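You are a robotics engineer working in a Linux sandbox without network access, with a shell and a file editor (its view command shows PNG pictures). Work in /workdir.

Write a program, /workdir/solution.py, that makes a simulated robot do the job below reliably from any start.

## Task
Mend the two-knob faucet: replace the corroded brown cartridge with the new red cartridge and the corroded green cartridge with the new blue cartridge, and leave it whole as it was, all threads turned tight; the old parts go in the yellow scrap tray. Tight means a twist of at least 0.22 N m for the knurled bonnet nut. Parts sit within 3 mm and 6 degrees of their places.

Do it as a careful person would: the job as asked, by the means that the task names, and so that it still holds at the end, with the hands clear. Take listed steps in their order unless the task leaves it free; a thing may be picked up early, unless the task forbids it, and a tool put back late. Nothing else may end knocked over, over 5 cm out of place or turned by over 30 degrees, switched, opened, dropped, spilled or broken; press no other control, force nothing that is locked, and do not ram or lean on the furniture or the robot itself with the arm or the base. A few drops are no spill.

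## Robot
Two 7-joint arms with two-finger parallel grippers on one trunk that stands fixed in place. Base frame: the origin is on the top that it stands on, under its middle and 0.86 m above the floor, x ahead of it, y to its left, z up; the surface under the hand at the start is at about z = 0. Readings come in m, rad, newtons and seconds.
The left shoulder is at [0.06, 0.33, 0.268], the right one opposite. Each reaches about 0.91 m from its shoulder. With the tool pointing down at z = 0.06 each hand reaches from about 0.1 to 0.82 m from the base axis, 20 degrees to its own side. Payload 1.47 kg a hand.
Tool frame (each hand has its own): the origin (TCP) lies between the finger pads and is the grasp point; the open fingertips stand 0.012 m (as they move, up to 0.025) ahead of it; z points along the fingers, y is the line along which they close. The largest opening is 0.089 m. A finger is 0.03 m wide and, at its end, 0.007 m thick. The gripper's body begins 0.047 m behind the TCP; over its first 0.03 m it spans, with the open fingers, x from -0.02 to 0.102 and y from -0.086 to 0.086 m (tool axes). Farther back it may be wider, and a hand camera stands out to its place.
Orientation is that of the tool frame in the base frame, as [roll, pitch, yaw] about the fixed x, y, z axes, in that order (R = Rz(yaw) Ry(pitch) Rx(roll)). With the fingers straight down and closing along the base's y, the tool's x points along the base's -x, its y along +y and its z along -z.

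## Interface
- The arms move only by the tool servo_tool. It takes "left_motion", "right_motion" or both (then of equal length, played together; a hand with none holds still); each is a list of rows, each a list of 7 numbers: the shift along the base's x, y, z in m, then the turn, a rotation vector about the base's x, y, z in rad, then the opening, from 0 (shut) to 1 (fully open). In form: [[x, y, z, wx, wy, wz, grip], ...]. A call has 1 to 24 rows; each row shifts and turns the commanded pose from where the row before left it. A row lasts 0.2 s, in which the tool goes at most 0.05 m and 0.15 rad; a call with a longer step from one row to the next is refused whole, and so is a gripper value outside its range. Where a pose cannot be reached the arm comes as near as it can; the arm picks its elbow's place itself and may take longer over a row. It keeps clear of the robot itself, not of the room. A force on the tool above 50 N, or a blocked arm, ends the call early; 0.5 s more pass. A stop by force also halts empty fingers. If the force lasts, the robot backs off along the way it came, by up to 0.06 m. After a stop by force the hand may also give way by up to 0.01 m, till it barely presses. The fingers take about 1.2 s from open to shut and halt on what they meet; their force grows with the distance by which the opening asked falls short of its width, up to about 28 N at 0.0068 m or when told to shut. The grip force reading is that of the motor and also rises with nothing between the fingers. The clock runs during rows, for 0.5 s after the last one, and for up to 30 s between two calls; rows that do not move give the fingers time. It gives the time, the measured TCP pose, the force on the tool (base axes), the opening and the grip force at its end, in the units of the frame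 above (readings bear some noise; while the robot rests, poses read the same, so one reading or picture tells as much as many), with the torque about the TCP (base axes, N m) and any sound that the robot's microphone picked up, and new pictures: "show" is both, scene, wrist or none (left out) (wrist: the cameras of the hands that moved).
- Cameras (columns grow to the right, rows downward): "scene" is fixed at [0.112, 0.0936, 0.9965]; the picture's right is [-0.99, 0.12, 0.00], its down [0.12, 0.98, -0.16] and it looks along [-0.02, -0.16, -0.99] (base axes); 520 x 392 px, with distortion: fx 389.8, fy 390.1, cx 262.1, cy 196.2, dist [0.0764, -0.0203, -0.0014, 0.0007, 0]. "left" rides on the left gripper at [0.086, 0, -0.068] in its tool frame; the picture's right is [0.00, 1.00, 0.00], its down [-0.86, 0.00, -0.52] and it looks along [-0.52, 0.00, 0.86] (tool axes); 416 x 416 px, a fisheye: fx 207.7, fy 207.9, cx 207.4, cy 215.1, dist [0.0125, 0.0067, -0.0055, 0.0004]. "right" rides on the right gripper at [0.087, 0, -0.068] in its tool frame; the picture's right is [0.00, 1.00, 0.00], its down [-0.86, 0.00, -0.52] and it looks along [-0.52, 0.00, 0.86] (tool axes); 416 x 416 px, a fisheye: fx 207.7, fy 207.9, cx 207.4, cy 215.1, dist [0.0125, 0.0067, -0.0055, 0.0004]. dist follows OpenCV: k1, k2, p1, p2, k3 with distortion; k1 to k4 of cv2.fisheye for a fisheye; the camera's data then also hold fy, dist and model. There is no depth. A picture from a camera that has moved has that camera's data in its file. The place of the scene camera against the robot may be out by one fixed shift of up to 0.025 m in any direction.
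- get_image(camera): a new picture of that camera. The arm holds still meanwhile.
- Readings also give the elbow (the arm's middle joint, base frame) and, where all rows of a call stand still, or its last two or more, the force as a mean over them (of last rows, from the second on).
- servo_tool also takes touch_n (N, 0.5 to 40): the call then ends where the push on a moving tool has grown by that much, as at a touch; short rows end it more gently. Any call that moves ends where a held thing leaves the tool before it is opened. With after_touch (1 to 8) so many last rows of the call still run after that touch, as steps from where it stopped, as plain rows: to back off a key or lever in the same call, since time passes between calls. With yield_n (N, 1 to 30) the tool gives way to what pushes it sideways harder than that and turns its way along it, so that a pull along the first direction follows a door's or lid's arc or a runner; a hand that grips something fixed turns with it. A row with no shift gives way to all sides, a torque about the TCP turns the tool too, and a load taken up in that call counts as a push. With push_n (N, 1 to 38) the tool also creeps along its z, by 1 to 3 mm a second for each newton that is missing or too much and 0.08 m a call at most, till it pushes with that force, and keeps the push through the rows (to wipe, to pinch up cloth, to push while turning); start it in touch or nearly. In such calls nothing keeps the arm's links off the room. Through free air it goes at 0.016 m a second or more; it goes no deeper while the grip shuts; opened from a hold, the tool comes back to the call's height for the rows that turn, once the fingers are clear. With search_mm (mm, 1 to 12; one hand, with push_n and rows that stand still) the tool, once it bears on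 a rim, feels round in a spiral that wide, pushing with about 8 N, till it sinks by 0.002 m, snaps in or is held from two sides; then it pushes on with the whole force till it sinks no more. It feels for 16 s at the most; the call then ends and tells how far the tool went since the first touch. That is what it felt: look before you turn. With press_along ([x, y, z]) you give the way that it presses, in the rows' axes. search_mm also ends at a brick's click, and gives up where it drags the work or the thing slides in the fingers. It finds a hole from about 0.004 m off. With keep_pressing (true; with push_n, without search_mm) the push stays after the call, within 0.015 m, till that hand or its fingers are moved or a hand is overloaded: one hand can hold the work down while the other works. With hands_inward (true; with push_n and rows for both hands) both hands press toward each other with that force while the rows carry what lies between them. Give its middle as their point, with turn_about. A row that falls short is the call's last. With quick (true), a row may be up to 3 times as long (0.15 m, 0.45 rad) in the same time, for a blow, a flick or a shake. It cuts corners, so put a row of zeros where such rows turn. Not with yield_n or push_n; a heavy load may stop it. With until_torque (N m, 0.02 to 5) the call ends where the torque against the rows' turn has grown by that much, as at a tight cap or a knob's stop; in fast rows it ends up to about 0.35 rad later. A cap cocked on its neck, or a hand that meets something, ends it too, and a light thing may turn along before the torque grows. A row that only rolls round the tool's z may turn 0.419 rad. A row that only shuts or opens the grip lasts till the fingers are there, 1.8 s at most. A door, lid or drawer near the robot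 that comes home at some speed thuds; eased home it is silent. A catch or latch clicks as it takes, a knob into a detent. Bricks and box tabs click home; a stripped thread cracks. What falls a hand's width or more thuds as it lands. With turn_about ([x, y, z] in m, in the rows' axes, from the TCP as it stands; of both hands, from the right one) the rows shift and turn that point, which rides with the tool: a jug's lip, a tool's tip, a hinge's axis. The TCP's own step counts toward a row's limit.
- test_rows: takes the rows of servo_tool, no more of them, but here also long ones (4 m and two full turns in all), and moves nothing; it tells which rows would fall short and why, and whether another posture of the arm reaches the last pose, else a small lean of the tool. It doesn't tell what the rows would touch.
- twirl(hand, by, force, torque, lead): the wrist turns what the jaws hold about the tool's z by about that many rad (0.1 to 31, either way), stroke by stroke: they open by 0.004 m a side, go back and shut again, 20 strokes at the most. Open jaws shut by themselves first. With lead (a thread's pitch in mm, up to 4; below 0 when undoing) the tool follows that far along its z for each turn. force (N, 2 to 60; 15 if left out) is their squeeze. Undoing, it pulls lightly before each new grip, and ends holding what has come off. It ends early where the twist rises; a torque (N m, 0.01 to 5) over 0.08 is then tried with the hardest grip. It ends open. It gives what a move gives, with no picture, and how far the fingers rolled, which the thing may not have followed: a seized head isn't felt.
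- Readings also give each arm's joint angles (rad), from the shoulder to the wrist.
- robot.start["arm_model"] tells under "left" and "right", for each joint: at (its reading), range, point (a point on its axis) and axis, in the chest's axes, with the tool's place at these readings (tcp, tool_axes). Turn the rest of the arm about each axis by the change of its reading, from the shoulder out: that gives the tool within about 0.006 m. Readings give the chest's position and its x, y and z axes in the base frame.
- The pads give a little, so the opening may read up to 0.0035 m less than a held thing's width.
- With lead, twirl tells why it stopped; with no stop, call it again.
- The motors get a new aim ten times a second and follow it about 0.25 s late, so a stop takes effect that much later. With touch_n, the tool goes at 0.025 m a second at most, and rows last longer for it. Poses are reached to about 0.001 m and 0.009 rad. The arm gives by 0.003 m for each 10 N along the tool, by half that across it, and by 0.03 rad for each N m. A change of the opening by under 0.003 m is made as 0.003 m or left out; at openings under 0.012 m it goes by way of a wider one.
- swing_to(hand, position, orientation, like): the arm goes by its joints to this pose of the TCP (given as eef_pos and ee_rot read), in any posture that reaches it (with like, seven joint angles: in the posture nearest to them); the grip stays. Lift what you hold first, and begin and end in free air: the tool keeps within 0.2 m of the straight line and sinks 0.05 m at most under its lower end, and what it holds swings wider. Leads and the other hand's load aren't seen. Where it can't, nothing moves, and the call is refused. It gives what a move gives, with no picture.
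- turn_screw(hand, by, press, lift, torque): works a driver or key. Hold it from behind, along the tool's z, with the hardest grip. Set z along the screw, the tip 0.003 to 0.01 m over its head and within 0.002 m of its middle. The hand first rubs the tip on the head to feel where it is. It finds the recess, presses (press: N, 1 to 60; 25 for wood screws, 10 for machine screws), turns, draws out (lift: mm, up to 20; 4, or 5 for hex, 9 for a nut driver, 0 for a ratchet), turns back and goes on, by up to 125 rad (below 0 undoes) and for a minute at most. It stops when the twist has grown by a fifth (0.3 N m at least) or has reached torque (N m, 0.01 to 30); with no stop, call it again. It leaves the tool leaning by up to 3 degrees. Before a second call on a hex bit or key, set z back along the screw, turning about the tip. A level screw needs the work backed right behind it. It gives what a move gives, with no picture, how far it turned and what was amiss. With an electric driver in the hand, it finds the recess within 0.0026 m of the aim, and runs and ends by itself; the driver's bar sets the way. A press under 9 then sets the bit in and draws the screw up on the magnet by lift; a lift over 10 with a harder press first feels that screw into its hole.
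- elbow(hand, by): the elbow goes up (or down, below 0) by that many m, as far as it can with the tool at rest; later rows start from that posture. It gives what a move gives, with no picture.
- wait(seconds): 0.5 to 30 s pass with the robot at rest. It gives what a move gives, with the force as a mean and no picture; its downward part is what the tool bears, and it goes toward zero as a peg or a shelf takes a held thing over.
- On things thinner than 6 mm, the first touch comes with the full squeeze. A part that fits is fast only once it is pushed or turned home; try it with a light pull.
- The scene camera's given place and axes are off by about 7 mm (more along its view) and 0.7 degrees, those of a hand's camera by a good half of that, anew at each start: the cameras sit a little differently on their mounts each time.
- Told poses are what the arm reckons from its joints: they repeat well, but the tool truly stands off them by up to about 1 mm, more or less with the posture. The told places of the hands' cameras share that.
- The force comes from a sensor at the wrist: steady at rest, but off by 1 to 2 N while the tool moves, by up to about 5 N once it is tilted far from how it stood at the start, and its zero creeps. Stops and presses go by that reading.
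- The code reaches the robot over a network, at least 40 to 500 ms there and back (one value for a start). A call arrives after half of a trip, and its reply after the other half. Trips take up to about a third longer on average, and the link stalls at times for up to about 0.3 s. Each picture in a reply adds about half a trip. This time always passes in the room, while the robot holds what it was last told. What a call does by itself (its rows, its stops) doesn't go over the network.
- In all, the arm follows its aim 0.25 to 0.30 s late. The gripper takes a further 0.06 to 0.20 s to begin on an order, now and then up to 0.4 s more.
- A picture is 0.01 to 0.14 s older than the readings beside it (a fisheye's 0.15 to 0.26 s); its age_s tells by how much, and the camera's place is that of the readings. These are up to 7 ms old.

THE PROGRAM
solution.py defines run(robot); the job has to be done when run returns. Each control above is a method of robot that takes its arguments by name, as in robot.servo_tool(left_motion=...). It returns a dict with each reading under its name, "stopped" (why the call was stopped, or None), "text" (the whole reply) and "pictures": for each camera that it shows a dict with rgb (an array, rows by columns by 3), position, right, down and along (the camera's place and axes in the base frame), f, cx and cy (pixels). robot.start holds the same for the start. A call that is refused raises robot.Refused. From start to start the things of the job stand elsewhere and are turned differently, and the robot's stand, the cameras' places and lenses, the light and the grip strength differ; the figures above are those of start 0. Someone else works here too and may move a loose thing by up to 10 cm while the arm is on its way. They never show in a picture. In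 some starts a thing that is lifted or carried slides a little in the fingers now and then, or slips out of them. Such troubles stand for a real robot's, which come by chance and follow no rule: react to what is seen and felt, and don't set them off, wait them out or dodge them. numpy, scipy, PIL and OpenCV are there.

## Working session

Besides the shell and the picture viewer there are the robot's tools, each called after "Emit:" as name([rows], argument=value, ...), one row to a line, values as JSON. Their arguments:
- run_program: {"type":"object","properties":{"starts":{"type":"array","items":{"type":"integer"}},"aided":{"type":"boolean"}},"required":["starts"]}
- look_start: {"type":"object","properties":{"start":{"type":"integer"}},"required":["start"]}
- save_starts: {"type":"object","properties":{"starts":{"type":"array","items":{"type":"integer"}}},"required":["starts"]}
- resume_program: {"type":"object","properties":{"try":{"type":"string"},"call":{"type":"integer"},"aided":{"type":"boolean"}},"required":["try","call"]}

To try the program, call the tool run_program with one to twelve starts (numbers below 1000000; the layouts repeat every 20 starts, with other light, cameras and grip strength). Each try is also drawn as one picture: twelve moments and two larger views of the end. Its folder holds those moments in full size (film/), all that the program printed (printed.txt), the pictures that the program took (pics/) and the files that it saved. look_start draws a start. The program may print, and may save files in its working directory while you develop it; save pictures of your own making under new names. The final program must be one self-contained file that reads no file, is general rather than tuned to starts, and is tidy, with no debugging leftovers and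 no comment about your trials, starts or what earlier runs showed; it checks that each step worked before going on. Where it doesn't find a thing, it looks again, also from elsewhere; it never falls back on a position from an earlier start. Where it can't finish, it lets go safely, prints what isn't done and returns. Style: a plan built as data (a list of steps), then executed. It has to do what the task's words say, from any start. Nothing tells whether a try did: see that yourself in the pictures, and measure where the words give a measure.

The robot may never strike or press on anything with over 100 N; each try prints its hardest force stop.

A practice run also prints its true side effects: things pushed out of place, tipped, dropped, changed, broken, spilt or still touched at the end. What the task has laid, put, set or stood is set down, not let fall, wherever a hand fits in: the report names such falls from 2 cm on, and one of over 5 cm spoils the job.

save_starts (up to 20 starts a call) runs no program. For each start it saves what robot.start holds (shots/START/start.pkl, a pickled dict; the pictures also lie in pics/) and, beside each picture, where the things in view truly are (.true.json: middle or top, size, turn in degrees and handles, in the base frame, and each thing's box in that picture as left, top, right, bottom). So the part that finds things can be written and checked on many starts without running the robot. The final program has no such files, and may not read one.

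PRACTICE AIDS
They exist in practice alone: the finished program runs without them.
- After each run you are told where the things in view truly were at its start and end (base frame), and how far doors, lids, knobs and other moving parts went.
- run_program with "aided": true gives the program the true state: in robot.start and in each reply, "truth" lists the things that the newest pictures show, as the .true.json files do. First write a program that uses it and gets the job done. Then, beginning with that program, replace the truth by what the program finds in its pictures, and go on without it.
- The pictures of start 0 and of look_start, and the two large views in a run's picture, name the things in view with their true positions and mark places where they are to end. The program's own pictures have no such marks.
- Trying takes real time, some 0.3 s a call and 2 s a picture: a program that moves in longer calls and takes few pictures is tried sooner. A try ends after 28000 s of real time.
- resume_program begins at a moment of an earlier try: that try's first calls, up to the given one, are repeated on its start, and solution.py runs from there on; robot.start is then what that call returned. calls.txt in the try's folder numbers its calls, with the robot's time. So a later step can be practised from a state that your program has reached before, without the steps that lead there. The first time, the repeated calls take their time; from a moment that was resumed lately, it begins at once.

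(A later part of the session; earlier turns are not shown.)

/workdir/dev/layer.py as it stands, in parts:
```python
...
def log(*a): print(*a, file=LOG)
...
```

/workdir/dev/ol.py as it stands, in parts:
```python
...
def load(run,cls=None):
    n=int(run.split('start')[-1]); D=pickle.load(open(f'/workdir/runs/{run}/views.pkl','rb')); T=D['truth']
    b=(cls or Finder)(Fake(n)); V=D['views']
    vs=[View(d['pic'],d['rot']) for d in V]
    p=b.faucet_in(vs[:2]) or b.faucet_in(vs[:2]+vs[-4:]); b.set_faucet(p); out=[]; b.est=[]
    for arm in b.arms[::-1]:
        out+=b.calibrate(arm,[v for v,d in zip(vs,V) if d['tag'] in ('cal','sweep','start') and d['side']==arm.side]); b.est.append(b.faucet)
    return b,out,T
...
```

View /workdir/dev/m.png

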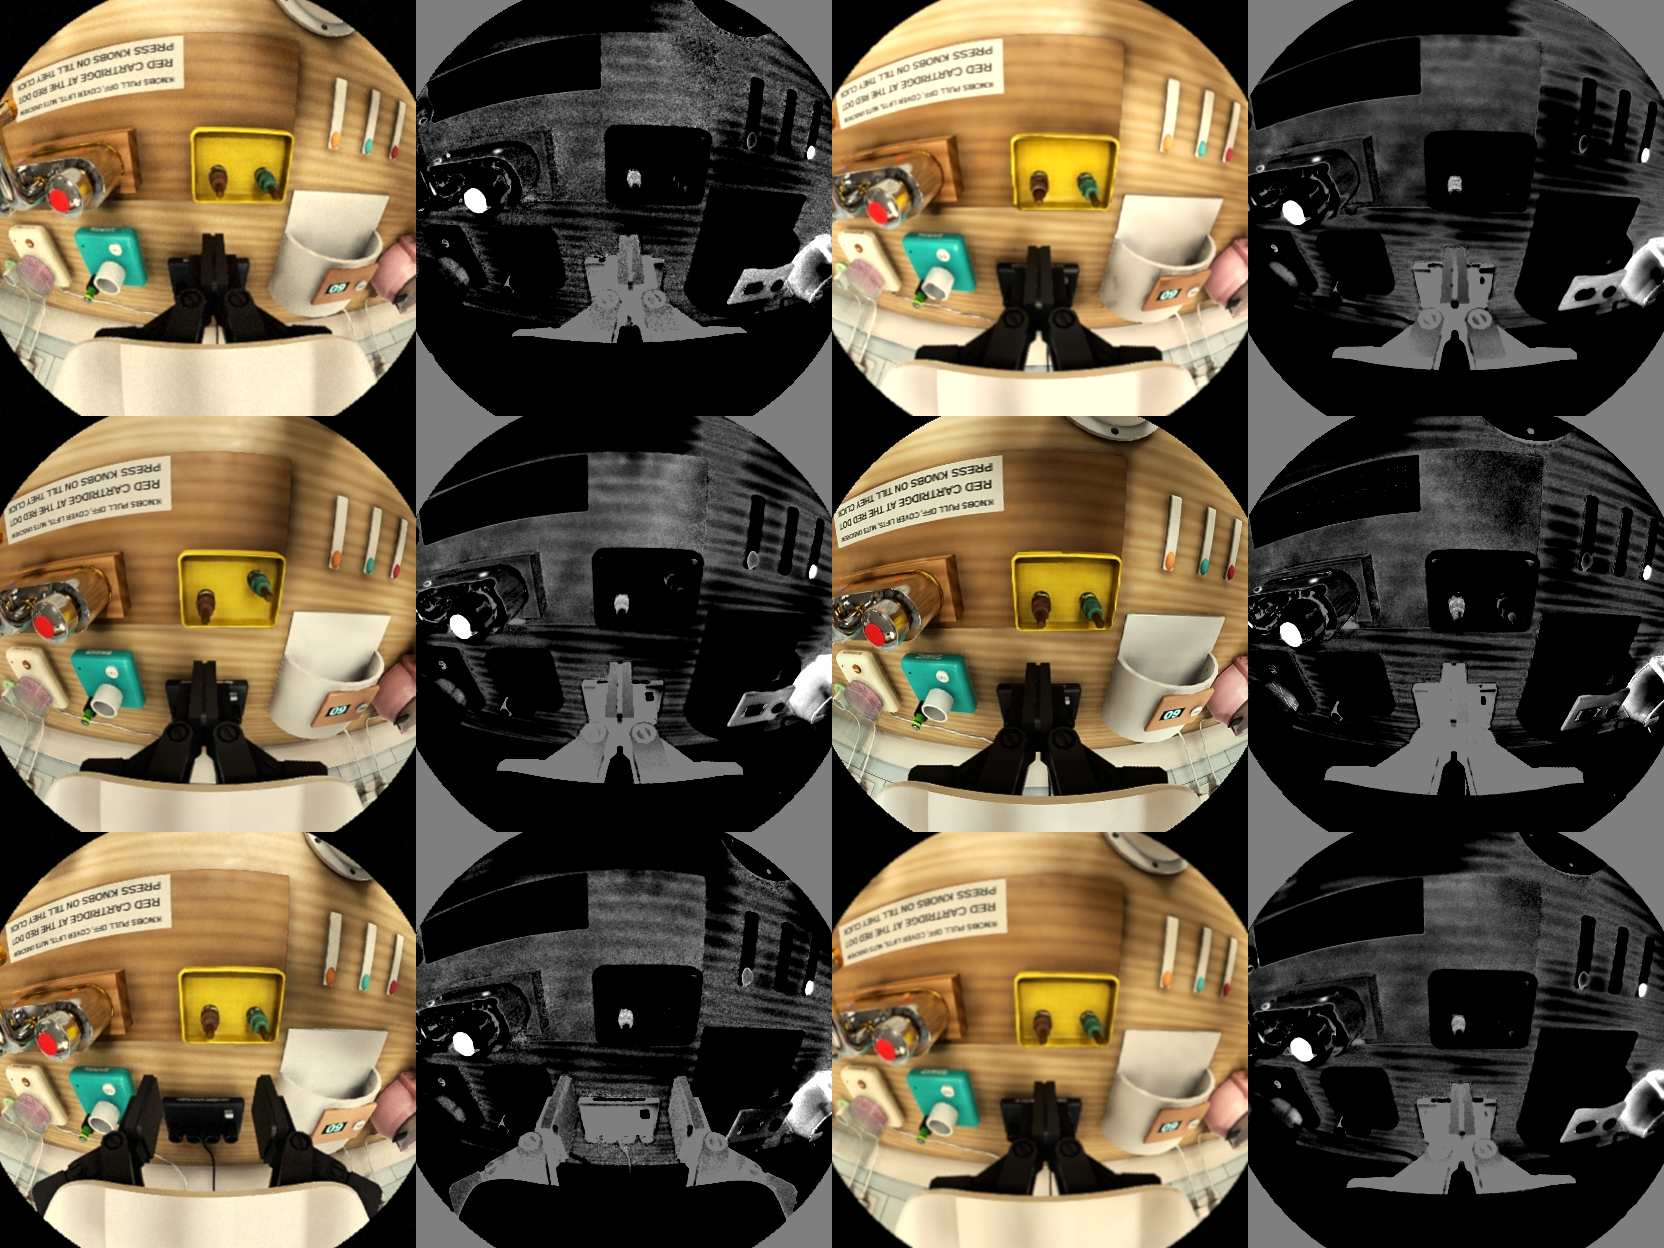

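```bash
cd /workdir && for r in 42 43; do echo "--- $r"; W=200 dev/L 025_start$r "scrap', 'green" | grep -v regrip | head -45; done; grep -h "locate \[" runs/025_start4[23]/log.txt | head
```

```text
--- 42
===== ('scrap', 'green cartridge') calls 494 t 815.5 real 20:44:40
> scrap green cartridge
  > sight_faucet 
     #496 l t819 10 [0.3054 0.1325 0.1905] j7 -2.62 F [0.1, -0.9, 0.1] Tz 0.0 g 0.0521 
     view 58 
     #500 l t823 6 [0.3051 0.0122 0.1901] j7 -2.33 F [-0.4, -0.8, 0.3] Tz 0.01 g 0.0521 
     view 59 
  < sight_faucet [0.285 0.073 0. ] yaw -0.003 ERR [1. 1.] ty -90.0
  > take_hold green cartridge
     #503 l t827 1 [0.3052 0.0126 0.1901] j7 -2.33 F [-0.6, -0.8, 0.6] Tz 0.0 g 0.0311 
     #505 l t828 3 [0.2852 0.022 0.1518] j7 -2.31 F [-0.1, -0.8, 0.3] Tz 0.0 g 0.0311 
    > lower_around left green cartridge 
       #506 l t830 1 [0.2853 0.0218 0.1525] j7 -2.31 F [0.1, -0.7, 0.3] Tz 0.0 g 0.0311 
       #507 l t831 1 [0.2853 0.0218 0.1524] j7 -2.31 F [0.0, -0.3, 0.5] Tz 0.0 g 0.0311 
       #508 l t832 1 [0.285 0.0225 0.1511] j7 -2.32 F [0.1, -0.9, 0.3] Tz 0.0 g 0.0311 
       #509 l t834 1 {'touch_n': 5} [0.2841 0.0217 0.1067] j7 -2.27 F [-0.2, -0.8, 0.5] Tz 0.0 g 0.0311 
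       #510 l t835 1 [0.285 0.0226 0.1066] j7 -2.27 F [-0.2, -0.9, -0.2] Tz 0.0 g 0.0311 
       #511 l t836 1 [0.2852 0.0222 0.1069] j7 -2.27 F [-0.1, -0.7, 0.0] Tz 0.0 g 0.0311 
     #512 l t838 1 [0.2851 0.0219 0.1067] j7 -2.27 F [-0.5, -0.6, 0.4] Tz -0.01 g 0.0148 
   #513 l t841 9 {'yield_n': 1.5} [0.2862 0.0223 0.1437] j7 -2.32 F [0.0, -0.8, -0.1] Tz 0.0 g 0.0148 
  > pick green cartridge
   TROUBLE no hand finds a way there
> back_off 
   #514 r t842 1 [0.3295 -0.4397 0.2999] j7 -1.87 F [0.1, 0.1, 0.4] Tz 0.0 g 0.0339 
   #515 l t845 8 {'yield_n': 1.5} [0.2856 0.0227 0.1738] j7 -2.33 F [-0.5, -0.6, -0.3] Tz 0.0 g 0.0148 
   #516 l t846 1 [0.2858 0.0229 0.1796] j7 -2.34 F [-0.3, -0.7, -0.1] Tz 0.0 g 0.0148 
> scrap green cartridge
  > pick green cartridge
   TROUBLE no hand finds a way there
> back_off 
   #517 r t848 1 [0.3295 -0.4397 0.2998] j7 -1.87 F [0.1, -0.1, 0.5] Tz 0.01 g 0.0459 
   #518 l t848 1 [0.2858 0.023 0.1793] j7 -2.34 F [-0.5, -0.8, -0.1] Tz 0.0 g 0.0148 
> scrap green cartridge
  > pick green cartridge
   TROUBLE no hand finds a way there
> back_off 
   #519 r t850 1 [0.3295 -0.4396 0.2998] j7 -1.87 F [0.1, -0.2, 0.5] Tz 0.01 g 0.058 
   #520 l t851 1 [0.2858 0.023 0.1793] j7 -2.34 F [-0.4, -0.9, -0.1] Tz 0.0 g 0.0148 
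> scrap green cartridge
  > pick green cartridge
   TROUBLE no hand finds a way there
> back_off 
   #521 r t853 1 [0.3295 -0.4396 0.2998] j7 -1.87 F [0.2, -0.1, 0.5] Tz 0.0 g 0.07 
   #522 l t854 1 [0.2858 0.023 0.1793] j7 -2.34 F [-0.7, -0.7, -0.3] Tz 0.0 g 0.0148 
> scrap green cartridge
--- 43
===== ('scrap', 'green cartridge') calls 500 t 734.8 real 20:44:22
> scrap green cartridge
  > sight_faucet 
     #502 r t737 6 [0.3576 0.181 0.1904] j7 -2.35 F [-1.1, 0.3, -0.5] Tz -0.01 g 0.0515 
     view 61 
     #506 r t740 5 [0.3565 0.0608 0.1903] j7 -2.35 F [-1.1, 0.3, -0.6] Tz -0.01 g 0.0515 
     view 62 
  < sight_faucet [0.3378 0.1206 0. ] yaw 0.008 ERR [1.8 0.6] ty -90.0
  > take_hold green cartridge
     #509 r t743 1 [0.3564 0.0611 0.1902] j7 -2.35 F [-1.2, 0.3, -0.5] Tz -0.01 g 0.0307 
     #511 r t745 3 [0.3377 0.0694 0.1519] j7 -2.35 F [-1.3, 0.4, -0.5] Tz -0.01 g 0.0307 
    > lower_around right green cartridge 
       #512 r t746 1 [0.3375 0.0696 0.1518] j7 -2.35 F [-1.2, 0.3, -0.6] Tz 0.0 g 0.0307 
       #513 r t746 1 [0.3375 0.0696 0.1518] j7 -2.35 F [-1.3, 0.4, -0.6] Tz 0.0 g 0.0307 
       #514 r t747 1 [0.3388 0.0699 0.1531] j7 -2.35 F [-1.2, 0.3, -0.7] Tz 0.0 g 0.0307 
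       #515 r t750 1 {'touch_n': 5} [0.3393 0.0691 0.1073] j7 -2.43 F [-1.0, 0.3, -0.7] Tz 0.0 g 0.0307 
       #516 r t751 1 [0.338 0.0699 0.1074] j7 -2.43 F [-1.2, 0.3, -0.6] Tz 0.0 g 0.0307 
       #517 r t752 1 [0.3381 0.0698 0.1074] j7 -2.43 F [-1.1, 0.3, -0.5] Tz 0.0 g 0.0307 
     #518 r t753 1 [0.3382 0.069 0.1072] j7 -2.44 F [-1.5, -2.2, -0.3] Tz -0.01 g 0.0149 
   #519 r t756 9 {'yield_n': 1.5} [0.3382 0.0705 0.1434] j7 -2.38 F [-1.2, 0.1, -1.1] Tz -0.01 g 0.0152 
  > pick green cartridge
   TROUBLE no hand finds a way there
> back_off 
   #520 r t758 8 {'yield_n': 1.5} [0.3385 0.0697 0.1739] j7 -2.33 F [-1.1, 0.3, -0.9] Tz -0.01 g 0.0152 
   #521 r t759 1 [0.3384 0.0701 0.1799] j7 -2.32 F [-1.1, 0.3, -1.0] Tz -0.01 g 0.0152 
   #522 l t760 1 [0.3293 0.4396 0.2988] j7 -2.08 F [0.2, 0.2, 0.6] Tz 0.01 g 0.0578 
> scrap green cartridge
  > pick green cartridge
   TROUBLE no hand finds a way there
> back_off 
   #523 r t761 1 [0.3385 0.0699 0.1796] j7 -2.32 F [-1.3, 0.3, -0.8] Tz -0.01 g 0.0152 
   #524 l t763 1 [0.3293 0.4396 0.2987] j7 -2.08 F [0.2, 0.2, 0.7] Tz 0.0 g 0.0696 
> scrap green cartridge
  > pick green cartridge
   TROUBLE no hand finds a way there
> back_off 
   #525 r t764 1 [0.3385 0.0699 0.1796] j7 -2.32 F [-1.2, 0.3, -0.8] Tz -0.02 g 0.0152 
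   #526 l t765 1 [0.3293 0.4396 0.2987] j7 -2.08 F [0.2, 0.3, 0.8] Tz 0.0 g 0.0815 
> scrap green cartridge
  > pick green cartridge
   TROUBLE no hand finds a way there
> back_off 
   #527 r t766 1 [0.3385 0.0699 0.1796] j7 -2.32 F [-1.3, 0.3, -0.8] Tz -0.02 g 0.0152 
   #528 l t767 1 [0.3293 0.4396 0.2986] j7 -2.08 F [0.0, 0.2, 0.8] Tz 0.0 g 0.0884 
> scrap green cartridge
  < locate [0.258 0.216 0.023] tilt 0 ERR [-0.7 -1.4  0. ] ttilt 0 tyaw -7.0
  < locate [ 0.223 -0.197  0.042] tilt 0 ERR [-0.3  0.9 -0. ] ttilt 0 tyaw 151.0
  < locate [ 0.13  -0.162  0.03 ] tilt 0 ERR [-0.3  1.   0. ] ttilt 0 tyaw 102.0
  < locate [0.346 0.328 0.023] tilt 0 ERR [ 1.2 -0.3  0. ] ttilt 0 tyaw -90.0
  < locate [ 0.379 -0.006  0.042] tilt 0 ERR [ 0.7 -1.4  0. ] ttilt 0 tyaw 17.0
  < locate [0.184 0.038 0.03 ] tilt 0 ERR [1.1 0.2 0. ] ttilt 0 tyaw 153.0
    < locate [ 0.287 -0.183  0.052] tilt 0 ERR [ 1.2 -0.3  0. ] ttilt 0 tyaw -180.0
```

```bash
cd /workdir && W=220 dev/L 025_start41 "insert', 'blue" | head -90
```

```text
===== ('insert', 'blue cartridge') calls 649 t 881.8 real 20:46:03
> insert blue cartridge
  > stand_up blue cartridge
    > park blue cartridge
  > bring blue cartridge 
    > park blue cartridge
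    > sight_faucet 
       #651 r t884 10 [0.3552 0.1348 0.1898] j7 -2.38 F [-0.4, 0.2, -0.5] Tz 0.02 g 0.0308 
       view 84 
       #655 r t888 5 [0.3562 0.015 0.1896] j7 -2.27 F [-0.1, 0.3, -0.5] Tz 0.01 g 0.0308 
       view 85 
    < sight_faucet [0.335 0.0732 -0. ] yaw 0.012 ERR [1. 2.2] ty -89.0
    > pick blue cartridge
       #659 r t891 6 [0.2318 -0.0083 0.1125] j7 -1.86 F [-0.4, 0.5, -0.6] Tz 0.02 g 0.0308 
      > confirm right blue cartridge
         view 86 
      < confirm (True, 'q 0.77', '[0.231 -0.006 0.042] tilt 0 ERR [0.7 2.2 0.] tt 0 ty -90.0')
      > lower_around right blue cartridge 
         #662 r t893 1 [0.2311 -0.0055 0.1126] j7 -1.86 F [-0.4, 0.4, -0.7] Tz 0.0 g 0.0308 
         #663 r t895 1 {'touch_n': 5} [0.2308 -0.0059 0.0679] j7 -1.99 F [-0.5, 0.5, -0.4] Tz 0.02 g 0.0308 
       #664 r t897 1 [0.2309 -0.0058 0.0674] j7 -2.00 F [-0.2, 0.3, -0.6] Tz 0.02 g 0.0152 
       #665 r t898 3 [0.2313 -0.0069 0.0876] j7 -1.92 F [-0.5, 0.3, -0.9] Tz 0.0 g 0.0152 
     #667 r t900 5 [0.3362 0.0223 0.1469] j7 -2.31 F [-0.4, 0.4, -0.8] Tz 0.0 g 0.0152 
   view 87 HELD blue cartridge [0.336 0.022 0.121] tilt 0 ERR [1. 1.1 -0.5] tt 2 ty -90.0
   FAUCET [0.335 0.0732 -0. ] yaw 0.012 ERR [1. 2.2] ty -89.0
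  > feel_in right 
     #670 r t902 1 {'touch_n': 2.5} [0.3358 0.0224 0.1279] j7 -2.37 F [-0.5, 1.8, -5.3] Tz 0.02 g 0.0152 TOUCH 
   #671 r t905 12 {'push_n': 28, 'yield_n': 1.5} [0.3377 0.0219 0.1123] j7 -2.44 F [-0.2, -0.4, 24.8] Tz 0.03 g 0.0149 
   #672 r t907 5 {'yield_n': 1.5} [0.3377 0.0218 0.1122] j7 -2.44 F [3.8, 4.1, 3.6] Tz 0.02 g 0.0149 
   #673 r t909 1 [0.3377 0.0218 0.1122] j7 -2.44 F [-0.4, 0.6, -0.4] Tz 0.01 g 0.0308 
   #674 r t910 3 [0.3344 0.0192 0.1529] j7 -2.30 F [-0.3, 0.2, -0.6] Tz 0.0 g 0.0308 
  > press blue cartridge 
     #675 r t911 1 [0.3343 0.0191 0.1528] j7 -2.30 F [-0.4, 0.2, -0.7] Tz 0.02 g 0.0 
     #677 r t913 3 [0.3355 0.0223 0.1665] j7 -2.24 F [-0.5, 0.2, -0.5] Tz 0.01 g 0.0 
     #678 r t914 1 [0.3354 0.0222 0.1653] j7 -2.23 F [-0.4, 0.4, -0.7] Tz 0.01 g 0.0 
     #679 r t915 1 {'touch_n': 3} [0.3355 0.0219 0.1449] j7 -2.31 F [-0.8, 0.0, 0.9] Tz 0.02 g 0.0 TOUCH 
     #680 r t918 12 {'push_n': 28, 'yield_n': 1.5} [0.3346 0.0223 0.1413] j7 -2.30 F [-2.6, -1.0, 28.8] Tz 0.01 g 0.0 
     #681 r t920 6 {'yield_n': 1.5} [0.3318 0.0187 0.1407] j7 -2.28 F [1.6, 2.4, 4.1] Tz 0.01 g 0.0 
     #682 r t921 1 [0.3334 0.02 0.1729] j7 -2.21 F [0.0, 0.4, -0.2] Tz 0.01 g 0.0 
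  < press (0.0049, False)
  > take_off blue cartridge
    > sight_faucet 
       #684 r t923 5 [0.3525 0.1314 0.1867] j7 -2.44 F [-0.3, 0.3, -0.5] Tz 0.01 g 0.0 
       view 88 
       #688 r t926 5 [0.3544 0.0114 0.1867] j7 -2.26 F [-0.4, 0.4, -0.4] Tz 0.01 g 0.0 
       view 89 
    < sight_faucet [0.3349 0.073 -0. ] yaw 0.008 ERR [0.9 2.] ty -89.0
    > take_hold blue cartridge
       #692 r t929 3 [0.3342 0.0202 0.1487] j7 -2.32 F [-0.3, 0.4, -0.4] Tz 0.01 g 0.0308 
      > lower_around right blue cartridge 
         #693 r t930 1 [0.3342 0.0201 0.1489] j7 -2.32 F [-0.2, 0.4, -0.5] Tz 0.02 g 0.0308 
         #694 r t931 1 [0.3352 0.0217 0.1516] j7 -2.32 F [-0.1, 0.3, -0.7] Tz 0.01 g 0.0308 
         #695 r t932 1 [0.3352 0.0219 0.1524] j7 -2.29 F [-0.4, 0.2, -0.5] Tz 0.02 g 0.0308 
         #696 r t934 1 {'touch_n': 5} [0.3346 0.0214 0.107] j7 -2.47 F [-0.2, 0.2, -0.7] Tz 0.01 g 0.0308 
         #697 r t935 1 [0.3353 0.0225 0.1069] j7 -2.47 F [-0.3, 0.3, -0.5] Tz 0.01 g 0.0308 
       #698 r t936 1 [0.3355 0.0215 0.1073] j7 -2.47 F [-0.9, -2.4, 2.0] Tz 0.02 g 0.0149 
     #699 r t938 9 {'yield_n': 1.5} [0.3358 0.023 0.1438] j7 -2.36 F [0.0, 0.3, -1.0] Tz 0.03 g 0.0149 
    > park blue cartridge
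       #701 r t940 5 [0.2317 -0.008 0.0916] j7 -1.81 F [-0.3, 0.3, -0.6] Tz 0.02 g 0.0149 
      > set_down right bench
         #702 r t941 1 [0.2319 -0.0086 0.0872] j7 -1.82 F [-0.4, 0.6, -0.7] Tz 0.01 g 0.0149 
         #703 r t943 1 {'touch_n': 2.5} [0.2314 -0.0077 0.0646] j7 -1.93 F [-0.1, -0.1, 0.5] Tz 0.01 g 0.0149 TOUCH 
         #704 r t944 1 [0.2315 -0.0077 0.0646] j7 -1.93 F [-0.4, 0.4, -0.5] Tz 0.01 g 0.0308 
         #705 r t946 3 [0.2326 -0.0081 0.1097] j7 -1.74 F [-0.1, 0.6, -0.2] Tz 0.01 g 0.0308 
      > confirm right blue cartridge
         view 90 
      < confirm (True, 'q 0.78', '[0.231 -0.007 0.042] tilt 0 ERR [0.6 1.9 0.] tt 0 ty -87.0')
   TROUBLE the blue cartridge does not sit home
> back_off 
   #708 r t948 1 [0.2325 -0.0081 0.1094] j7 -1.75 F [0.0, 0.4, -0.2] Tz 0.01 g 0.0428 
   #709 r t949 4 [0.2332 -0.0084 0.1804] j7 -1.69 F [-0.4, 0.2, -0.6] Tz 0.01 g 0.0428 
   #710 l t951 1 [0.3295 0.4408 0.2994] j7 -1.46 F [0.3, -0.7, 0.1] Tz -0.02 g 0.0756 
> insert blue cartridge
  > stand_up blue cartridge
    > park blue cartridge
  > bring blue cartridge 
    > park blue cartridge
    > sight_faucet 
       #712 r t954 14 [0.3304 -0.4403 0.2998] j7 -1.30 F [-0.3, 0.5, -0.4] Tz 0.02 g 0.0428 
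       #713 l t956 elbow 1 {'hand': 'left', 'by': 0.07511929189164473} [0.3296 0.4407 0.299] j7 -1.97 F [0.4, -0.5, -0.1] Tz -0.02 g 0.0756 
       #715 l t959 13 [0.3532 0.1329 0.1886] j7 -2.56 F [0.4, -0.6, 0.2] Tz -0.01 g 0.0756 
       view 91 
       #719 l t962 5 [0.3546 0.0133 0.1892] j7 -2.33 F [0.3, -0.4, 0.0] Tz -0.02 g 0.0756 
       view 92 
    < sight_faucet [0.3345 0.069 -0. ] yaw 0.010 ERR [2.5 -0.] ty -90.0
    > pick blue cartridge
       #722 l t965 1 [0.3545 0.0135 0.1892] j7 -2.33 F [0.3, -0.4, 0.0] Tz -0.02 g 0.0312 
       #724 l t967 6 [0.2291 -0.0067 0.111] j7 -2.07 F [0.3, -0.6, 0.1] Tz -0.02 g 0.0312 
      > confirm left blue cartridge
         view 93 
```

```bash
cd /workdir && W=190 dev/L 025_start41 "insert', 'blue" | sed -n '91,175p'
```

```text
      < confirm (True, 'q 0.82', '[0.232 -0.009 0.042] tilt 0 ERR [2.1 0.3 0.] tt 0 ty -87.0')
      > lower_around left blue cartridge 
         #727 l t969 1 [0.2307 -0.0084 0.1113] j7 -2.08 F [0.4, -0.6, 0.1] Tz -0.01 g 0.0312 
         #728 l t970 1 [0.232 -0.0083 0.1124] j7 -2.07 F [0.2, -0.5, -0.1] Tz -0.01 g 0.0312 
         #729 l t972 1 {'touch_n': 5} [0.2317 -0.0085 0.067] j7 -2.03 F [0.3, -0.5, 0.1] Tz -0.01 g 0.0312 
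         #730 l t973 1 [0.2329 -0.0085 0.0682] j7 -2.03 F [0.2, -0.4, 0.0] Tz -0.01 g 0.0312 
         #731 l t974 1 [0.2317 -0.009 0.0673] j7 -2.03 F [0.4, -0.4, 0.2] Tz -0.01 g 0.0312 
       #732 l t975 1 [0.2317 -0.009 0.0673] j7 -2.03 F [0.4, -0.4, 0.2] Tz -0.01 g 0.0149 
       #733 l t976 3 [0.2316 -0.0087 0.0878] j7 -2.05 F [0.4, -0.6, -0.4] Tz -0.02 g 0.0149 
     #735 l t978 5 [0.3346 0.0184 0.1466] j7 -2.29 F [0.2, -0.6, -0.1] Tz -0.02 g 0.0149 
   view 94 HELD blue cartridge [0.335 0.019 0.121] tilt 0 ERR [1.5 0.8 -0.7] tt 1 ty -87.0
   FAUCET [0.3345 0.069 -0. ] yaw 0.010 ERR [2.5 -0.] ty -90.0
  > feel_in left 
     #738 l t980 1 [0.3341 0.0168 0.1476] j7 -2.29 F [0.1, -0.6, -0.1] Tz -0.02 g 0.0149 
     #739 l t981 1 [0.3351 0.0179 0.1464] j7 -2.29 F [0.2, -0.5, -0.1] Tz -0.02 g 0.0149 
     #740 l t983 1 {'touch_n': 2.5} [0.3348 0.0178 0.128] j7 -2.29 F [0.6, -1.7, -4.5] Tz -0.04 g 0.0149 TOUCH 
   #741 l t986 12 {'push_n': 28, 'yield_n': 1.5} [0.3389 0.0174 0.1176] j7 -2.28 F [0.7, 0.1, 26.8] Tz -0.01 g 0.0149 
   #742 l t987 5 {'yield_n': 1.5} [0.3389 0.0175 0.1176] j7 -2.28 F [3.6, -4.1, 9.1] Tz -0.02 g 0.0149 
   #743 l t989 1 [0.3388 0.0175 0.1176] j7 -2.28 F [0.3, -0.5, 0.3] Tz -0.01 g 0.0308 
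   #744 l t990 3 [0.3345 0.0217 0.1557] j7 -2.29 F [0.3, -0.4, 0.0] Tz -0.02 g 0.0308 
  > press blue cartridge 
     #745 l t992 1 [0.3345 0.0218 0.1545] j7 -2.30 F [0.4, -0.5, -0.1] Tz -0.02 g 0.0 
     #747 l t993 3 [0.3349 0.0179 0.1651] j7 -2.31 F [0.4, -0.8, 0.3] Tz -0.02 g 0.0 
     #748 l t994 1 [0.3348 0.0177 0.1651] j7 -2.32 F [0.3, -0.6, 0.1] Tz -0.02 g 0.0 
     #749 l t995 1 [0.336 0.0188 0.1664] j7 -2.32 F [0.4, -0.4, 0.0] Tz -0.02 g 0.0 
     #750 l t996 1 {'touch_n': 3} [0.3352 0.0178 0.1494] j7 -2.32 F [-0.1, -0.2, 0.6] Tz -0.02 g 0.0 TOUCH 
     #751 l t999 12 {'push_n': 28, 'yield_n': 1.5} [0.3351 0.0152 0.1488] j7 -2.29 F [-0.1, 0.2, 27.0] Tz 0.0 g 0.0 
     #752 l t1001 5 {'yield_n': 1.5} [0.3342 0.0174 0.1488] j7 -2.30 F [1.8, -1.8, 11.8] Tz 0.0 g 0.0 
     #753 l t1002 1 [0.3319 0.0215 0.1674] j7 -2.31 F [0.5, -0.3, 0.2] Tz -0.02 g 0.0 
  < press (0.013, False)
  > take_off blue cartridge
    > sight_faucet 
       #755 l t1004 5 [0.353 0.1289 0.1898] j7 -2.57 F [0.4, -0.5, -0.1] Tz -0.02 g 0.0 
       view 95 
       #759 l t1006 5 [0.3545 0.0087 0.1901] j7 -2.33 F [0.3, -0.2, -0.1] Tz -0.02 g 0.0 
       view 96 
    < sight_faucet [0.3341 0.0689 -0. ] yaw 0.003 ERR [2.1 -0.1] ty -90.0
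    > take_hold blue cartridge
       #763 l t1010 3 [0.3337 0.0171 0.152] j7 -2.30 F [0.3, -0.3, -0.1] Tz -0.01 g 0.0308 
      > lower_around left blue cartridge 
         #764 l t1010 1 [0.3337 0.0173 0.152] j7 -2.30 F [0.3, -0.3, 0.1] Tz -0.01 g 0.0308 
         #765 l t1011 1 [0.3337 0.0173 0.152] j7 -2.30 F [0.3, -0.4, 0.0] Tz -0.01 g 0.0308 
         #766 l t1012 1 [0.3349 0.0186 0.152] j7 -2.31 F [0.2, -0.5, 0.2] Tz -0.01 g 0.0308 
         #767 l t1014 1 {'touch_n': 5} [0.3344 0.0184 0.1067] j7 -2.29 F [0.4, -0.4, 0.1] Tz -0.02 g 0.0308 
         #768 l t1015 1 [0.3345 0.0184 0.107] j7 -2.29 F [0.2, -0.3, 0.1] Tz -0.02 g 0.0308 
         #769 l t1016 1 [0.3344 0.0175 0.1072] j7 -2.29 F [0.3, -0.6, 0.0] Tz -0.02 g 0.0308 
       #770 l t1017 1 [0.3341 0.0181 0.107] j7 -2.29 F [0.2, 2.3, 0.9] Tz 0.05 g 0.02 
     #771 l t1020 9 {'yield_n': 1.5} [0.3349 0.0184 0.144] j7 -2.32 F [0.3, -0.3, -0.2] Tz -0.02 g 0.02 
    > park blue cartridge
       #773 l t1022 5 [0.2301 -0.011 0.0915] j7 -2.07 F [0.4, -0.5, -0.1] Tz -0.02 g 0.02 
      > set_down left bench
         #774 l t1023 1 [0.2306 -0.0112 0.087] j7 -2.06 F [0.3, -0.3, -0.2] Tz -0.01 g 0.02 
         #775 l t1024 1 {'touch_n': 2.5} [0.2301 -0.0109 0.0589] j7 -2.03 F [0.3, -0.4, -0.1] Tz -0.01 g 0.02 
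         TROUBLE the blue cartridge did not come down on the surface
       TROUBLE the blue cartridge did not come down on the surface
     TROUBLE the blue cartridge did not come down on the surface
   TROUBLE the blue cartridge did not come down on the surface
> back_off 
   #776 r t1025 1 [0.3304 -0.4401 0.2998] j7 -1.30 F [-0.5, 0.3, -0.2] Tz 0.02 g 0.0548 
   #777 l t1027 7 [0.2293 -0.0104 0.179] j7 -2.12 F [0.6, -0.3, -0.4] Tz -0.02 g 0.02 
> insert blue cartridge
  > stand_up blue cartridge
    > park blue cartridge
       #778 r t1029 elbow 1 {'hand': 'right', 'by': 0.1189519060191015} [0.3307 -0.4397 0.2992] j7 -1.86 F [-0.5, 0.4, -0.2] Tz 0.02 g 0.0548 
       #780 r t1030 3 [0.3307 -0.4398 0.2996] j7 -1.85 F [-0.5, 0.3, -0.3] Tz 0.02 g 0.0548 
       #782 l t1032 4 [0.2297 -0.0112 0.0914] j7 -2.07 F [0.5, -0.2, -0.1] Tz -0.02 g 0.02 
      > set_down left bench
         #783 l t1033 1 [0.2302 -0.0113 0.0865] j7 -2.06 F [0.4, -0.4, -0.2] Tz -0.01 g 0.02 
         #784 l t1034 1 {'touch_n': 2.5} [0.2298 -0.0112 0.0583] j7 -2.02 F [0.4, -0.4, -0.1] Tz -0.01 g 0.02 
         TROUBLE the blue cartridge did not come down on the surface
       TROUBLE the blue cartridge did not come down on the surface
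     TROUBLE the blue cartridge did not come down on the surface
   TROUBLE the blue cartridge did not come down on the surface
> back_off 
   #785 r t1035 1 [0.3307 -0.4398 0.2995] j7 -1.85 F [-0.3, 0.3, -0.2] Tz 0.03 g 0.0668 
   #786 l t1037 7 [0.2295 -0.0105 0.1795] j7 -2.12 F [0.6, -0.3, -0.2] Tz -0.03 g 0.02 
> insert blue cartridge
  > stand_up blue cartridge
    > park blue cartridge
       #788 r t1039 3 [0.3307 -0.4398 0.2995] j7 -1.85 F [-0.4, 0.3, -0.2] Tz 0.02 g 0.0668 
       #790 l t1040 4 [0.23 -0.0113 0.0916] j7 -2.07 F [0.5, -0.4, -0.3] Tz -0.02 g 0.02 
      > set_down left bench
         #791 l t1041 1 [0.2304 -0.0116 0.0864] j7 -2.06 F [0.2, -0.3, -0.3] Tz -0.02 g 0.02 
         #792 l t1043 1 {'touch_n': 2.5} [0.2303 -0.0108 0.058] j7 -2.02 F [0.3, -0.3, -0.2] Tz -0.02 g 0.02 
         TROUBLE the blue cartridge did not come down on the surface
```

```bash
cd /workdir && for r in 40 41 42 43 49 52 56 57 58 59; do echo "--- $r"; W=190 dev/L 025_start$r | grep -E "push_n': 28|< press|TROUBLE the (red|blue) cart" | sed 's/^ *//' | cut -c1-150; done
```

```text
--- 40
TROUBLE the red cartridge slipped out of the fingers
TROUBLE the red cartridge slipped out of the fingers
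#448 l t617 12 {'push_n': 28, 'yield_n': 1.5} [0.2883 0.0711 0.1134] j7 -2.08 F [0.7, 0.3, 22.9] Tz -0.02 g 0.0147 
#458 l t632 12 {'push_n': 28, 'yield_n': 1.5} [0.2863 0.0721 0.1404] j7 -2.00 F [-1.1, -0.5, 25.2] Tz -0.02 g 0.0 
< press (0.004, False)
TROUBLE the red cartridge does not sit home
#515 l t696 12 {'push_n': 28, 'yield_n': 1.5} [0.2869 0.076 0.1107] j7 -1.98 F [-0.8, 2.0, 24.6] Tz -0.02 g 0.0147 
#525 l t710 12 {'push_n': 28, 'yield_n': 1.5} [0.2844 0.0774 0.1366] j7 -1.92 F [-2.3, 2.5, 29.5] Tz -0.03 g 0.0 
< press (0.0005, False)
#709 l t958 12 {'push_n': 28, 'yield_n': 1.5} [0.2849 -0.0254 0.1049] j7 -2.19 F [-1.5, 1.4, 26.7] Tz -0.01 g 0.0147 
#719 l t972 12 {'push_n': 28, 'yield_n': 1.5} [0.2852 -0.023 0.1358] j7 -2.03 F [-1.1, 0.5, 29.2] Tz -0.01 g 0.0 
< press (0.0008, False)
< press (0.0006, True)
< press (-0.0001, True)
--- 41
#400 l t553 12 {'push_n': 28, 'yield_n': 1.5} [0.3388 0.1229 0.1055] j7 -2.38 F [-0.3, 0.3, 25.1] Tz 0.0 g 0.0149 
#408 l t565 12 {'push_n': 28, 'yield_n': 1.5} [0.3374 0.1229 0.1361] j7 -2.35 F [-1.4, 0.6, 29.4] Tz -0.02 g 0.0 
< press (0.0002, False)
#671 r t905 12 {'push_n': 28, 'yield_n': 1.5} [0.3377 0.0219 0.1123] j7 -2.44 F [-0.2, -0.4, 24.8] Tz 0.03 g 0.0149 
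#680 r t918 12 {'push_n': 28, 'yield_n': 1.5} [0.3346 0.0223 0.1413] j7 -2.30 F [-2.6, -1.0, 28.8] Tz 0.01 g 0.0 
< press (0.0049, False)
TROUBLE the blue cartridge does not sit home
#741 l t986 12 {'push_n': 28, 'yield_n': 1.5} [0.3389 0.0174 0.1176] j7 -2.28 F [0.7, 0.1, 26.8] Tz -0.01 g 0.0149 
#751 l t999 12 {'push_n': 28, 'yield_n': 1.5} [0.3351 0.0152 0.1488] j7 -2.29 F [-0.1, 0.2, 27.0] Tz 0.0 g 0.0 
< press (0.013, False)
TROUBLE the blue cartridge did not come down on the surface
TROUBLE the blue cartridge did not come down on the surface
TROUBLE the blue cartridge did not come down on the surface
TROUBLE the blue cartridge did not come down on the surface
TROUBLE the blue cartridge did not come down on the surface
TROUBLE the blue cartridge did not come down on the surface
TROUBLE the blue cartridge did not come down on the surface
TROUBLE the blue cartridge did not come down on the surface
TROUBLE the blue cartridge did not come down on the surface
TROUBLE the blue cartridge did not come down on the surface
TROUBLE the blue cartridge did not come down on the surface
TROUBLE the blue cartridge did not come down on the surface
TROUBLE the blue cartridge did not come down on the surface
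TROUBLE the blue cartridge did not come down on the surface
TROUBLE the blue cartridge did not come down on the surface
TROUBLE the blue cartridge did not come down on the surface
TROUBLE the blue cartridge did not come down on the surface
TROUBLE the blue cartridge did not come down on the surface
TROUBLE the blue cartridge did not come down on the surface
TROUBLE the blue cartridge did not come down on the surface
TROUBLE the blue cartridge did not come down on the surface
TROUBLE the blue cartridge did not come down on the surface
TROUBLE the blue cartridge did not come down on the surface
TROUBLE the blue cartridge did not come down on the surface
TROUBLE the blue cartridge did not come down on the surface
TROUBLE the blue cartridge did not come down on the surface
--- 42
#352 l t578 12 {'push_n': 28, 'yield_n': 1.5} [0.2849 0.1223 0.1053] j7 -2.54 F [-1.2, 1.4, 25.4] Tz 0.0 g 0.0148 
#361 l t593 12 {'push_n': 28, 'yield_n': 1.5} [0.2837 0.1237 0.1363] j7 -2.56 F [-0.4, -1.0, 27.0] Tz 0.01 g 0.0 
< press (0.0002, False)
--- 43
#374 r t536 12 {'push_n': 28, 'yield_n': 1.5} [0.3366 0.172 0.1049] j7 -2.37 F [-1.5, -0.7, 24.3] Tz 0.0 g 0.0149 
#384 r t551 12 {'push_n': 28, 'yield_n': 1.5} [0.3369 0.1718 0.1357] j7 -2.36 F [-3.3, -2.7, 29.1] Tz -0.01 g 0.0 
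< press (0.0001, False)
--- 49
#396 l t533 12 {'push_n': 28, 'yield_n': 1.5} [0.3378 0.0731 0.106] j7 -2.39 F [-0.4, 0.0, 23.3] Tz -0.01 g 0.0149 
#404 l t545 12 {'push_n': 28, 'yield_n': 1.5} [0.3387 0.0725 0.1364] j7 -2.37 F [0.0, 0.4, 28.4] Tz 0.03 g 0.0 
< press (0.0002, False)
#594 r t809 12 {'push_n': 28, 'yield_n': 1.5} [0.337 -0.028 0.1054] j7 -1.00 F [-3.5, -3.5, 25.3] Tz -0.02 g 0.0149 
#604 r t824 12 {'push_n': 28, 'yield_n': 1.5} [0.3375 -0.0279 0.1359] j7 -1.32 F [-0.4, 0.1, 27.4] Tz -0.02 g 0.0 
< press (0.0003, False)
< press (0.0003, True)
< press (0.0001, True)
--- 52
#404 r t554 12 {'push_n': 28, 'yield_n': 1.5} [0.3353 0.072 0.1113] j7 -0.70 F [-3.8, -2.3, 24.6] Tz -0.03 g 0.0147 
#414 r t568 12 {'push_n': 28, 'yield_n': 1.5} [0.3376 0.0691 0.1356] j7 -1.02 F [-1.0, -0.7, 25.4] Tz -0.02 g 0.0 
< press (0.0, False)
#576 r t785 12 {'push_n': 28, 'yield_n': 1.5} [0.3389 -0.0305 0.1076] j7 -2.33 F [-3.0, -1.9, 24.0] Tz -0.02 g 0.0152 
#586 r t800 12 {'push_n': 28, 'yield_n': 1.5} [0.3375 -0.0304 0.136] j7 -2.37 F [-1.4, -0.5, 28.0] Tz -0.03 g 0.0 
< press (-0.0001, False)
< press (0.0006, True)
< press (0.0007, True)
--- 56
#393 l t544 12 {'push_n': 28, 'yield_n': 1.5} [0.2866 0.1223 0.1041] j7 -1.00 F [-1.9, 0.2, 26.3] Tz 0.0 g 0.0148 
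#403 l t558 12 {'push_n': 28, 'yield_n': 1.5} [0.2852 0.1238 0.1357] j7 -0.97 F [0.2, 0.1, 26.7] Tz -0.04 g 0.0 
< press (0.0006, False)
--- 57
#372 l t560 12 {'push_n': 28, 'yield_n': 1.5} [0.2854 0.1238 0.1045] j7 -1.17 F [-2.6, -0.4, 26.7] Tz -0.02 g 0.0148 
#382 l t575 12 {'push_n': 28, 'yield_n': 1.5} [0.2875 0.1244 0.1362] j7 -1.41 F [-0.3, -0.3, 28.1] Tz 0.0 g 0.0 
< press (0.0009, False)
#562 l t834 12 {'push_n': 28, 'yield_n': 1.5} [0.2906 0.0223 0.1059] j7 -2.18 F [0.3, 2.1, 24.8] Tz -0.03 g 0.0148 
#571 l t848 12 {'push_n': 28, 'yield_n': 1.5} [0.2893 0.0228 0.1366] j7 -2.17 F [-0.6, -0.2, 27.0] Tz 0.02 g 0.0 
< press (0.0005, False)
< press (0.0003, True)
< press (0.0007, True)
--- 58
#356 l t496 12 {'push_n': 28, 'yield_n': 1.5} [0.2853 0.0268 0.1044] j7 -1.95 F [-1.8, 1.7, 25.8] Tz 0.01 g 0.0147 
#366 l t510 12 {'push_n': 28, 'yield_n': 1.5} [0.2866 0.0299 0.1359] j7 -1.88 F [-0.6, -0.2, 26.0] Tz 0.0 g 0.0 
< press (0.0003, False)
#552 l t779 12 {'push_n': 28, 'yield_n': 1.5} [0.2862 -0.0737 0.1048] j7 -1.95 F [-0.1, 1.5, 24.1] Tz 0.01 g 0.0147 
#562 l t794 12 {'push_n': 28, 'yield_n': 1.5} [0.2865 -0.0725 0.1359] j7 -2.17 F [0.1, 1.0, 27.7] Tz -0.02 g 0.0 
< press (0.0005, False)
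< press (0.0, True)
< press (0.0001, True)
--- 59
#351 l t576 12 {'push_n': 28, 'yield_n': 1.5} [0.2896 0.0709 0.1049] j7 -2.00 F [0.4, 0.1, 24.9] Tz 0.04 g 0.0148 
#361 l t594 12 {'push_n': 28, 'yield_n': 1.5} [0.2875 0.0733 0.1362] j7 -1.93 F [-0.8, 0.7, 28.7] Tz -0.02 g 0.0 
< press (0.0008, False)
#541 l t898 12 {'push_n': 28, 'yield_n': 1.5} [0.2906 -0.0308 0.1056] j7 -2.20 F [-0.4, 0.8, 25.4] Tz -0.01 g 0.0148 
#550 l t914 12 {'push_n': 28, 'yield_n': 1.5} [0.2868 -0.0291 0.1369] j7 -2.11 F [-1.2, 1.9, 29.5] Tz 0.01 g 0.0 
< press (0.0007, False)
< press (0.0006, True)
< press (0.0004, True)
```

```bash
cd /workdir && cat > dev/board.py <<'E'
import sys,re,pickle,glob,numpy as np
for run in sys.argv[1:]:
    L=open(f'/workdir/runs/{run}/log.txt').read().split('\n'); last=None; step=''; lastn=0; call=0;lastcall=0
    print('---',run)
    for l in L:
        if l.startswith('====='): step=l.split(' calls')[0][6:]
        m=re.search(r'#(\d+)',l)
        if m: call=int(m[1])
        m=re.search(r'^ *view (\d+)',l)
        if m:
            d=pickle.load(open(f'/workdir/runs/{run}/v{int(m[1]):03d}.pkl','rb')); t=[t for t in d['truth'] or [] if t['name']=='faucet body']
            if t:
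                p=np.array([*t[0]['centre'][:2],t[0]['yaw']/1000])
                if last is not None and np.abs(p-last).max()>0.0009: print(step,'calls',lastcall,call,np.round((p-last)*1000,1))
                last=p; lastcall=call
E
python3 dev/board.py 025_start{40,41,42,43,49,52,56,57,58,59}
```

```text
--- 025_start40
('take_off', 'red nut') calls 346 392 [1. 1. 0.]
('scrap', 'brown cartridge') calls 402 414 [-1.  0.  0.]
('insert', 'red cartridge') calls 466 482 [-1.  4.  0.]
('take_off', 'blue nut') calls 549 600 [0. 1. 0.]
('take_off', 'blue nut') calls 605 653 [0. 1. 0.]
('insert', 'blue cartridge') calls 662 685 [ 0. -1.  0.]
('fit_cover', 'cover') calls 746 798 [0. 2. 0.]
--- 025_start41
('take_off', 'red nut') calls 283 332 [ 1.  1. -1.]
('scrap', 'brown cartridge') calls 354 368 [-1.  2.  1.]
('take_off', 'blue nut') calls 518 562 [-1.  0.  0.]
('take_off', 'blue nut') calls 566 612 [0. 0. 1.]
('insert', 'blue cartridge') calls 620 651 [ 0. -2.  0.]
('insert', 'blue cartridge') calls 688 705 [-2. -2. -1.]
--- 025_start42
('take_off', 'red nut') calls 253 301 [0. 1. 0.]
('scrap', 'brown cartridge') calls 309 320 [-1.  0.  0.]
('take_off', 'blue nut') calls 443 492 [0. 1. 0.]
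('park', 'green cartridge') calls 500 532 [1. 0. 0.]
--- 025_start43
('take_off', 'red knob') calls 204 224 [0. 1. 0.]
('scrap', 'brown cartridge') calls 323 342 [ 0. -1.  0.]
('screw_on', 'red nut') calls 369 388 [0. 1. 0.]
('take_off', 'blue nut') calls 409 452 [ 0. -1.  0.]
('take_off', 'blue nut') calls 456 498 [1. 0. 0.]
('park', 'green cartridge') calls 506 538 [-1. -2.  0.]
--- 025_start49
('take_off', 'red nut') calls 300 343 [ 0.  1. -1.]
('scrap', 'brown cartridge') calls 352 366 [0. 1. 1.]
('take_off', 'blue nut') calls 430 476 [ 0.  0. -1.]
('take_off', 'blue nut') calls 480 523 [0. 0. 1.]
('insert', 'blue cartridge') calls 545 565 [1. 1. 1.]
('screw_on', 'blue nut') calls 588 608 [ 0. -1.  0.]
('fit_cover', 'cover') calls 629 665 [ 0.  0. -2.]
--- 025_start52
('take_off', 'red nut') calls 299 347 [ 1.  0. -1.]
('scrap', 'brown cartridge') calls 357 372 [-1.  0.  1.]
('take_off', 'blue nut') calls 437 478 [ 1.  0. -1.]
('take_off', 'blue nut') calls 482 522 [0. 0. 2.]
('insert', 'blue cartridge') calls 530 552 [ 0.  0. -1.]
('fit_cover', 'cover') calls 612 654 [-1. -1. -1.]
('fit_knob', 'blue knob') calls 704 724 [0. 1. 1.]
('check_scrap', 'brown cartridge') calls 743 778 [ 0. -1.  0.]
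--- 025_start56
('take_off', 'blue knob') calls 195 218 [1. 0. 0.]
('take_off', 'red nut') calls 289 337 [0. 1. 0.]
('screw_on', 'red nut') calls 428 447 [-1.  0.  1.]
('screw_on', 'red nut') calls 473 492 [-1.  8.  0.]
--- 025_start57
('take_off', 'red nut') calls 268 317 [1. 0. 0.]
('scrap', 'brown cartridge') calls 325 339 [-1.  3.  0.]
('take_off', 'blue nut') calls 408 456 [0. 1. 0.]
('take_off', 'blue nut') calls 460 507 [1. 0. 1.]
('screw_on', 'blue nut') calls 556 575 [-1.  0.  0.]
('fit_cover', 'cover') calls 594 639 [ 2. -1. -1.]
('check_scrap', 'brown cartridge') calls 724 744 [-1. -1.  0.]
--- 025_start58
('take_off', 'red nut') calls 251 299 [0. 1. 0.]
('scrap', 'brown cartridge') calls 307 322 [0. 5. 0.]
('take_off', 'blue nut') calls 390 441 [0. 1. 0.]
('take_off', 'blue nut') calls 446 493 [0. 1. 0.]
('insert', 'blue cartridge') calls 501 525 [ 0. -1.  0.]
--- 025_start59
('take_off', 'red nut') calls 248 294 [1. 1. 0.]
```

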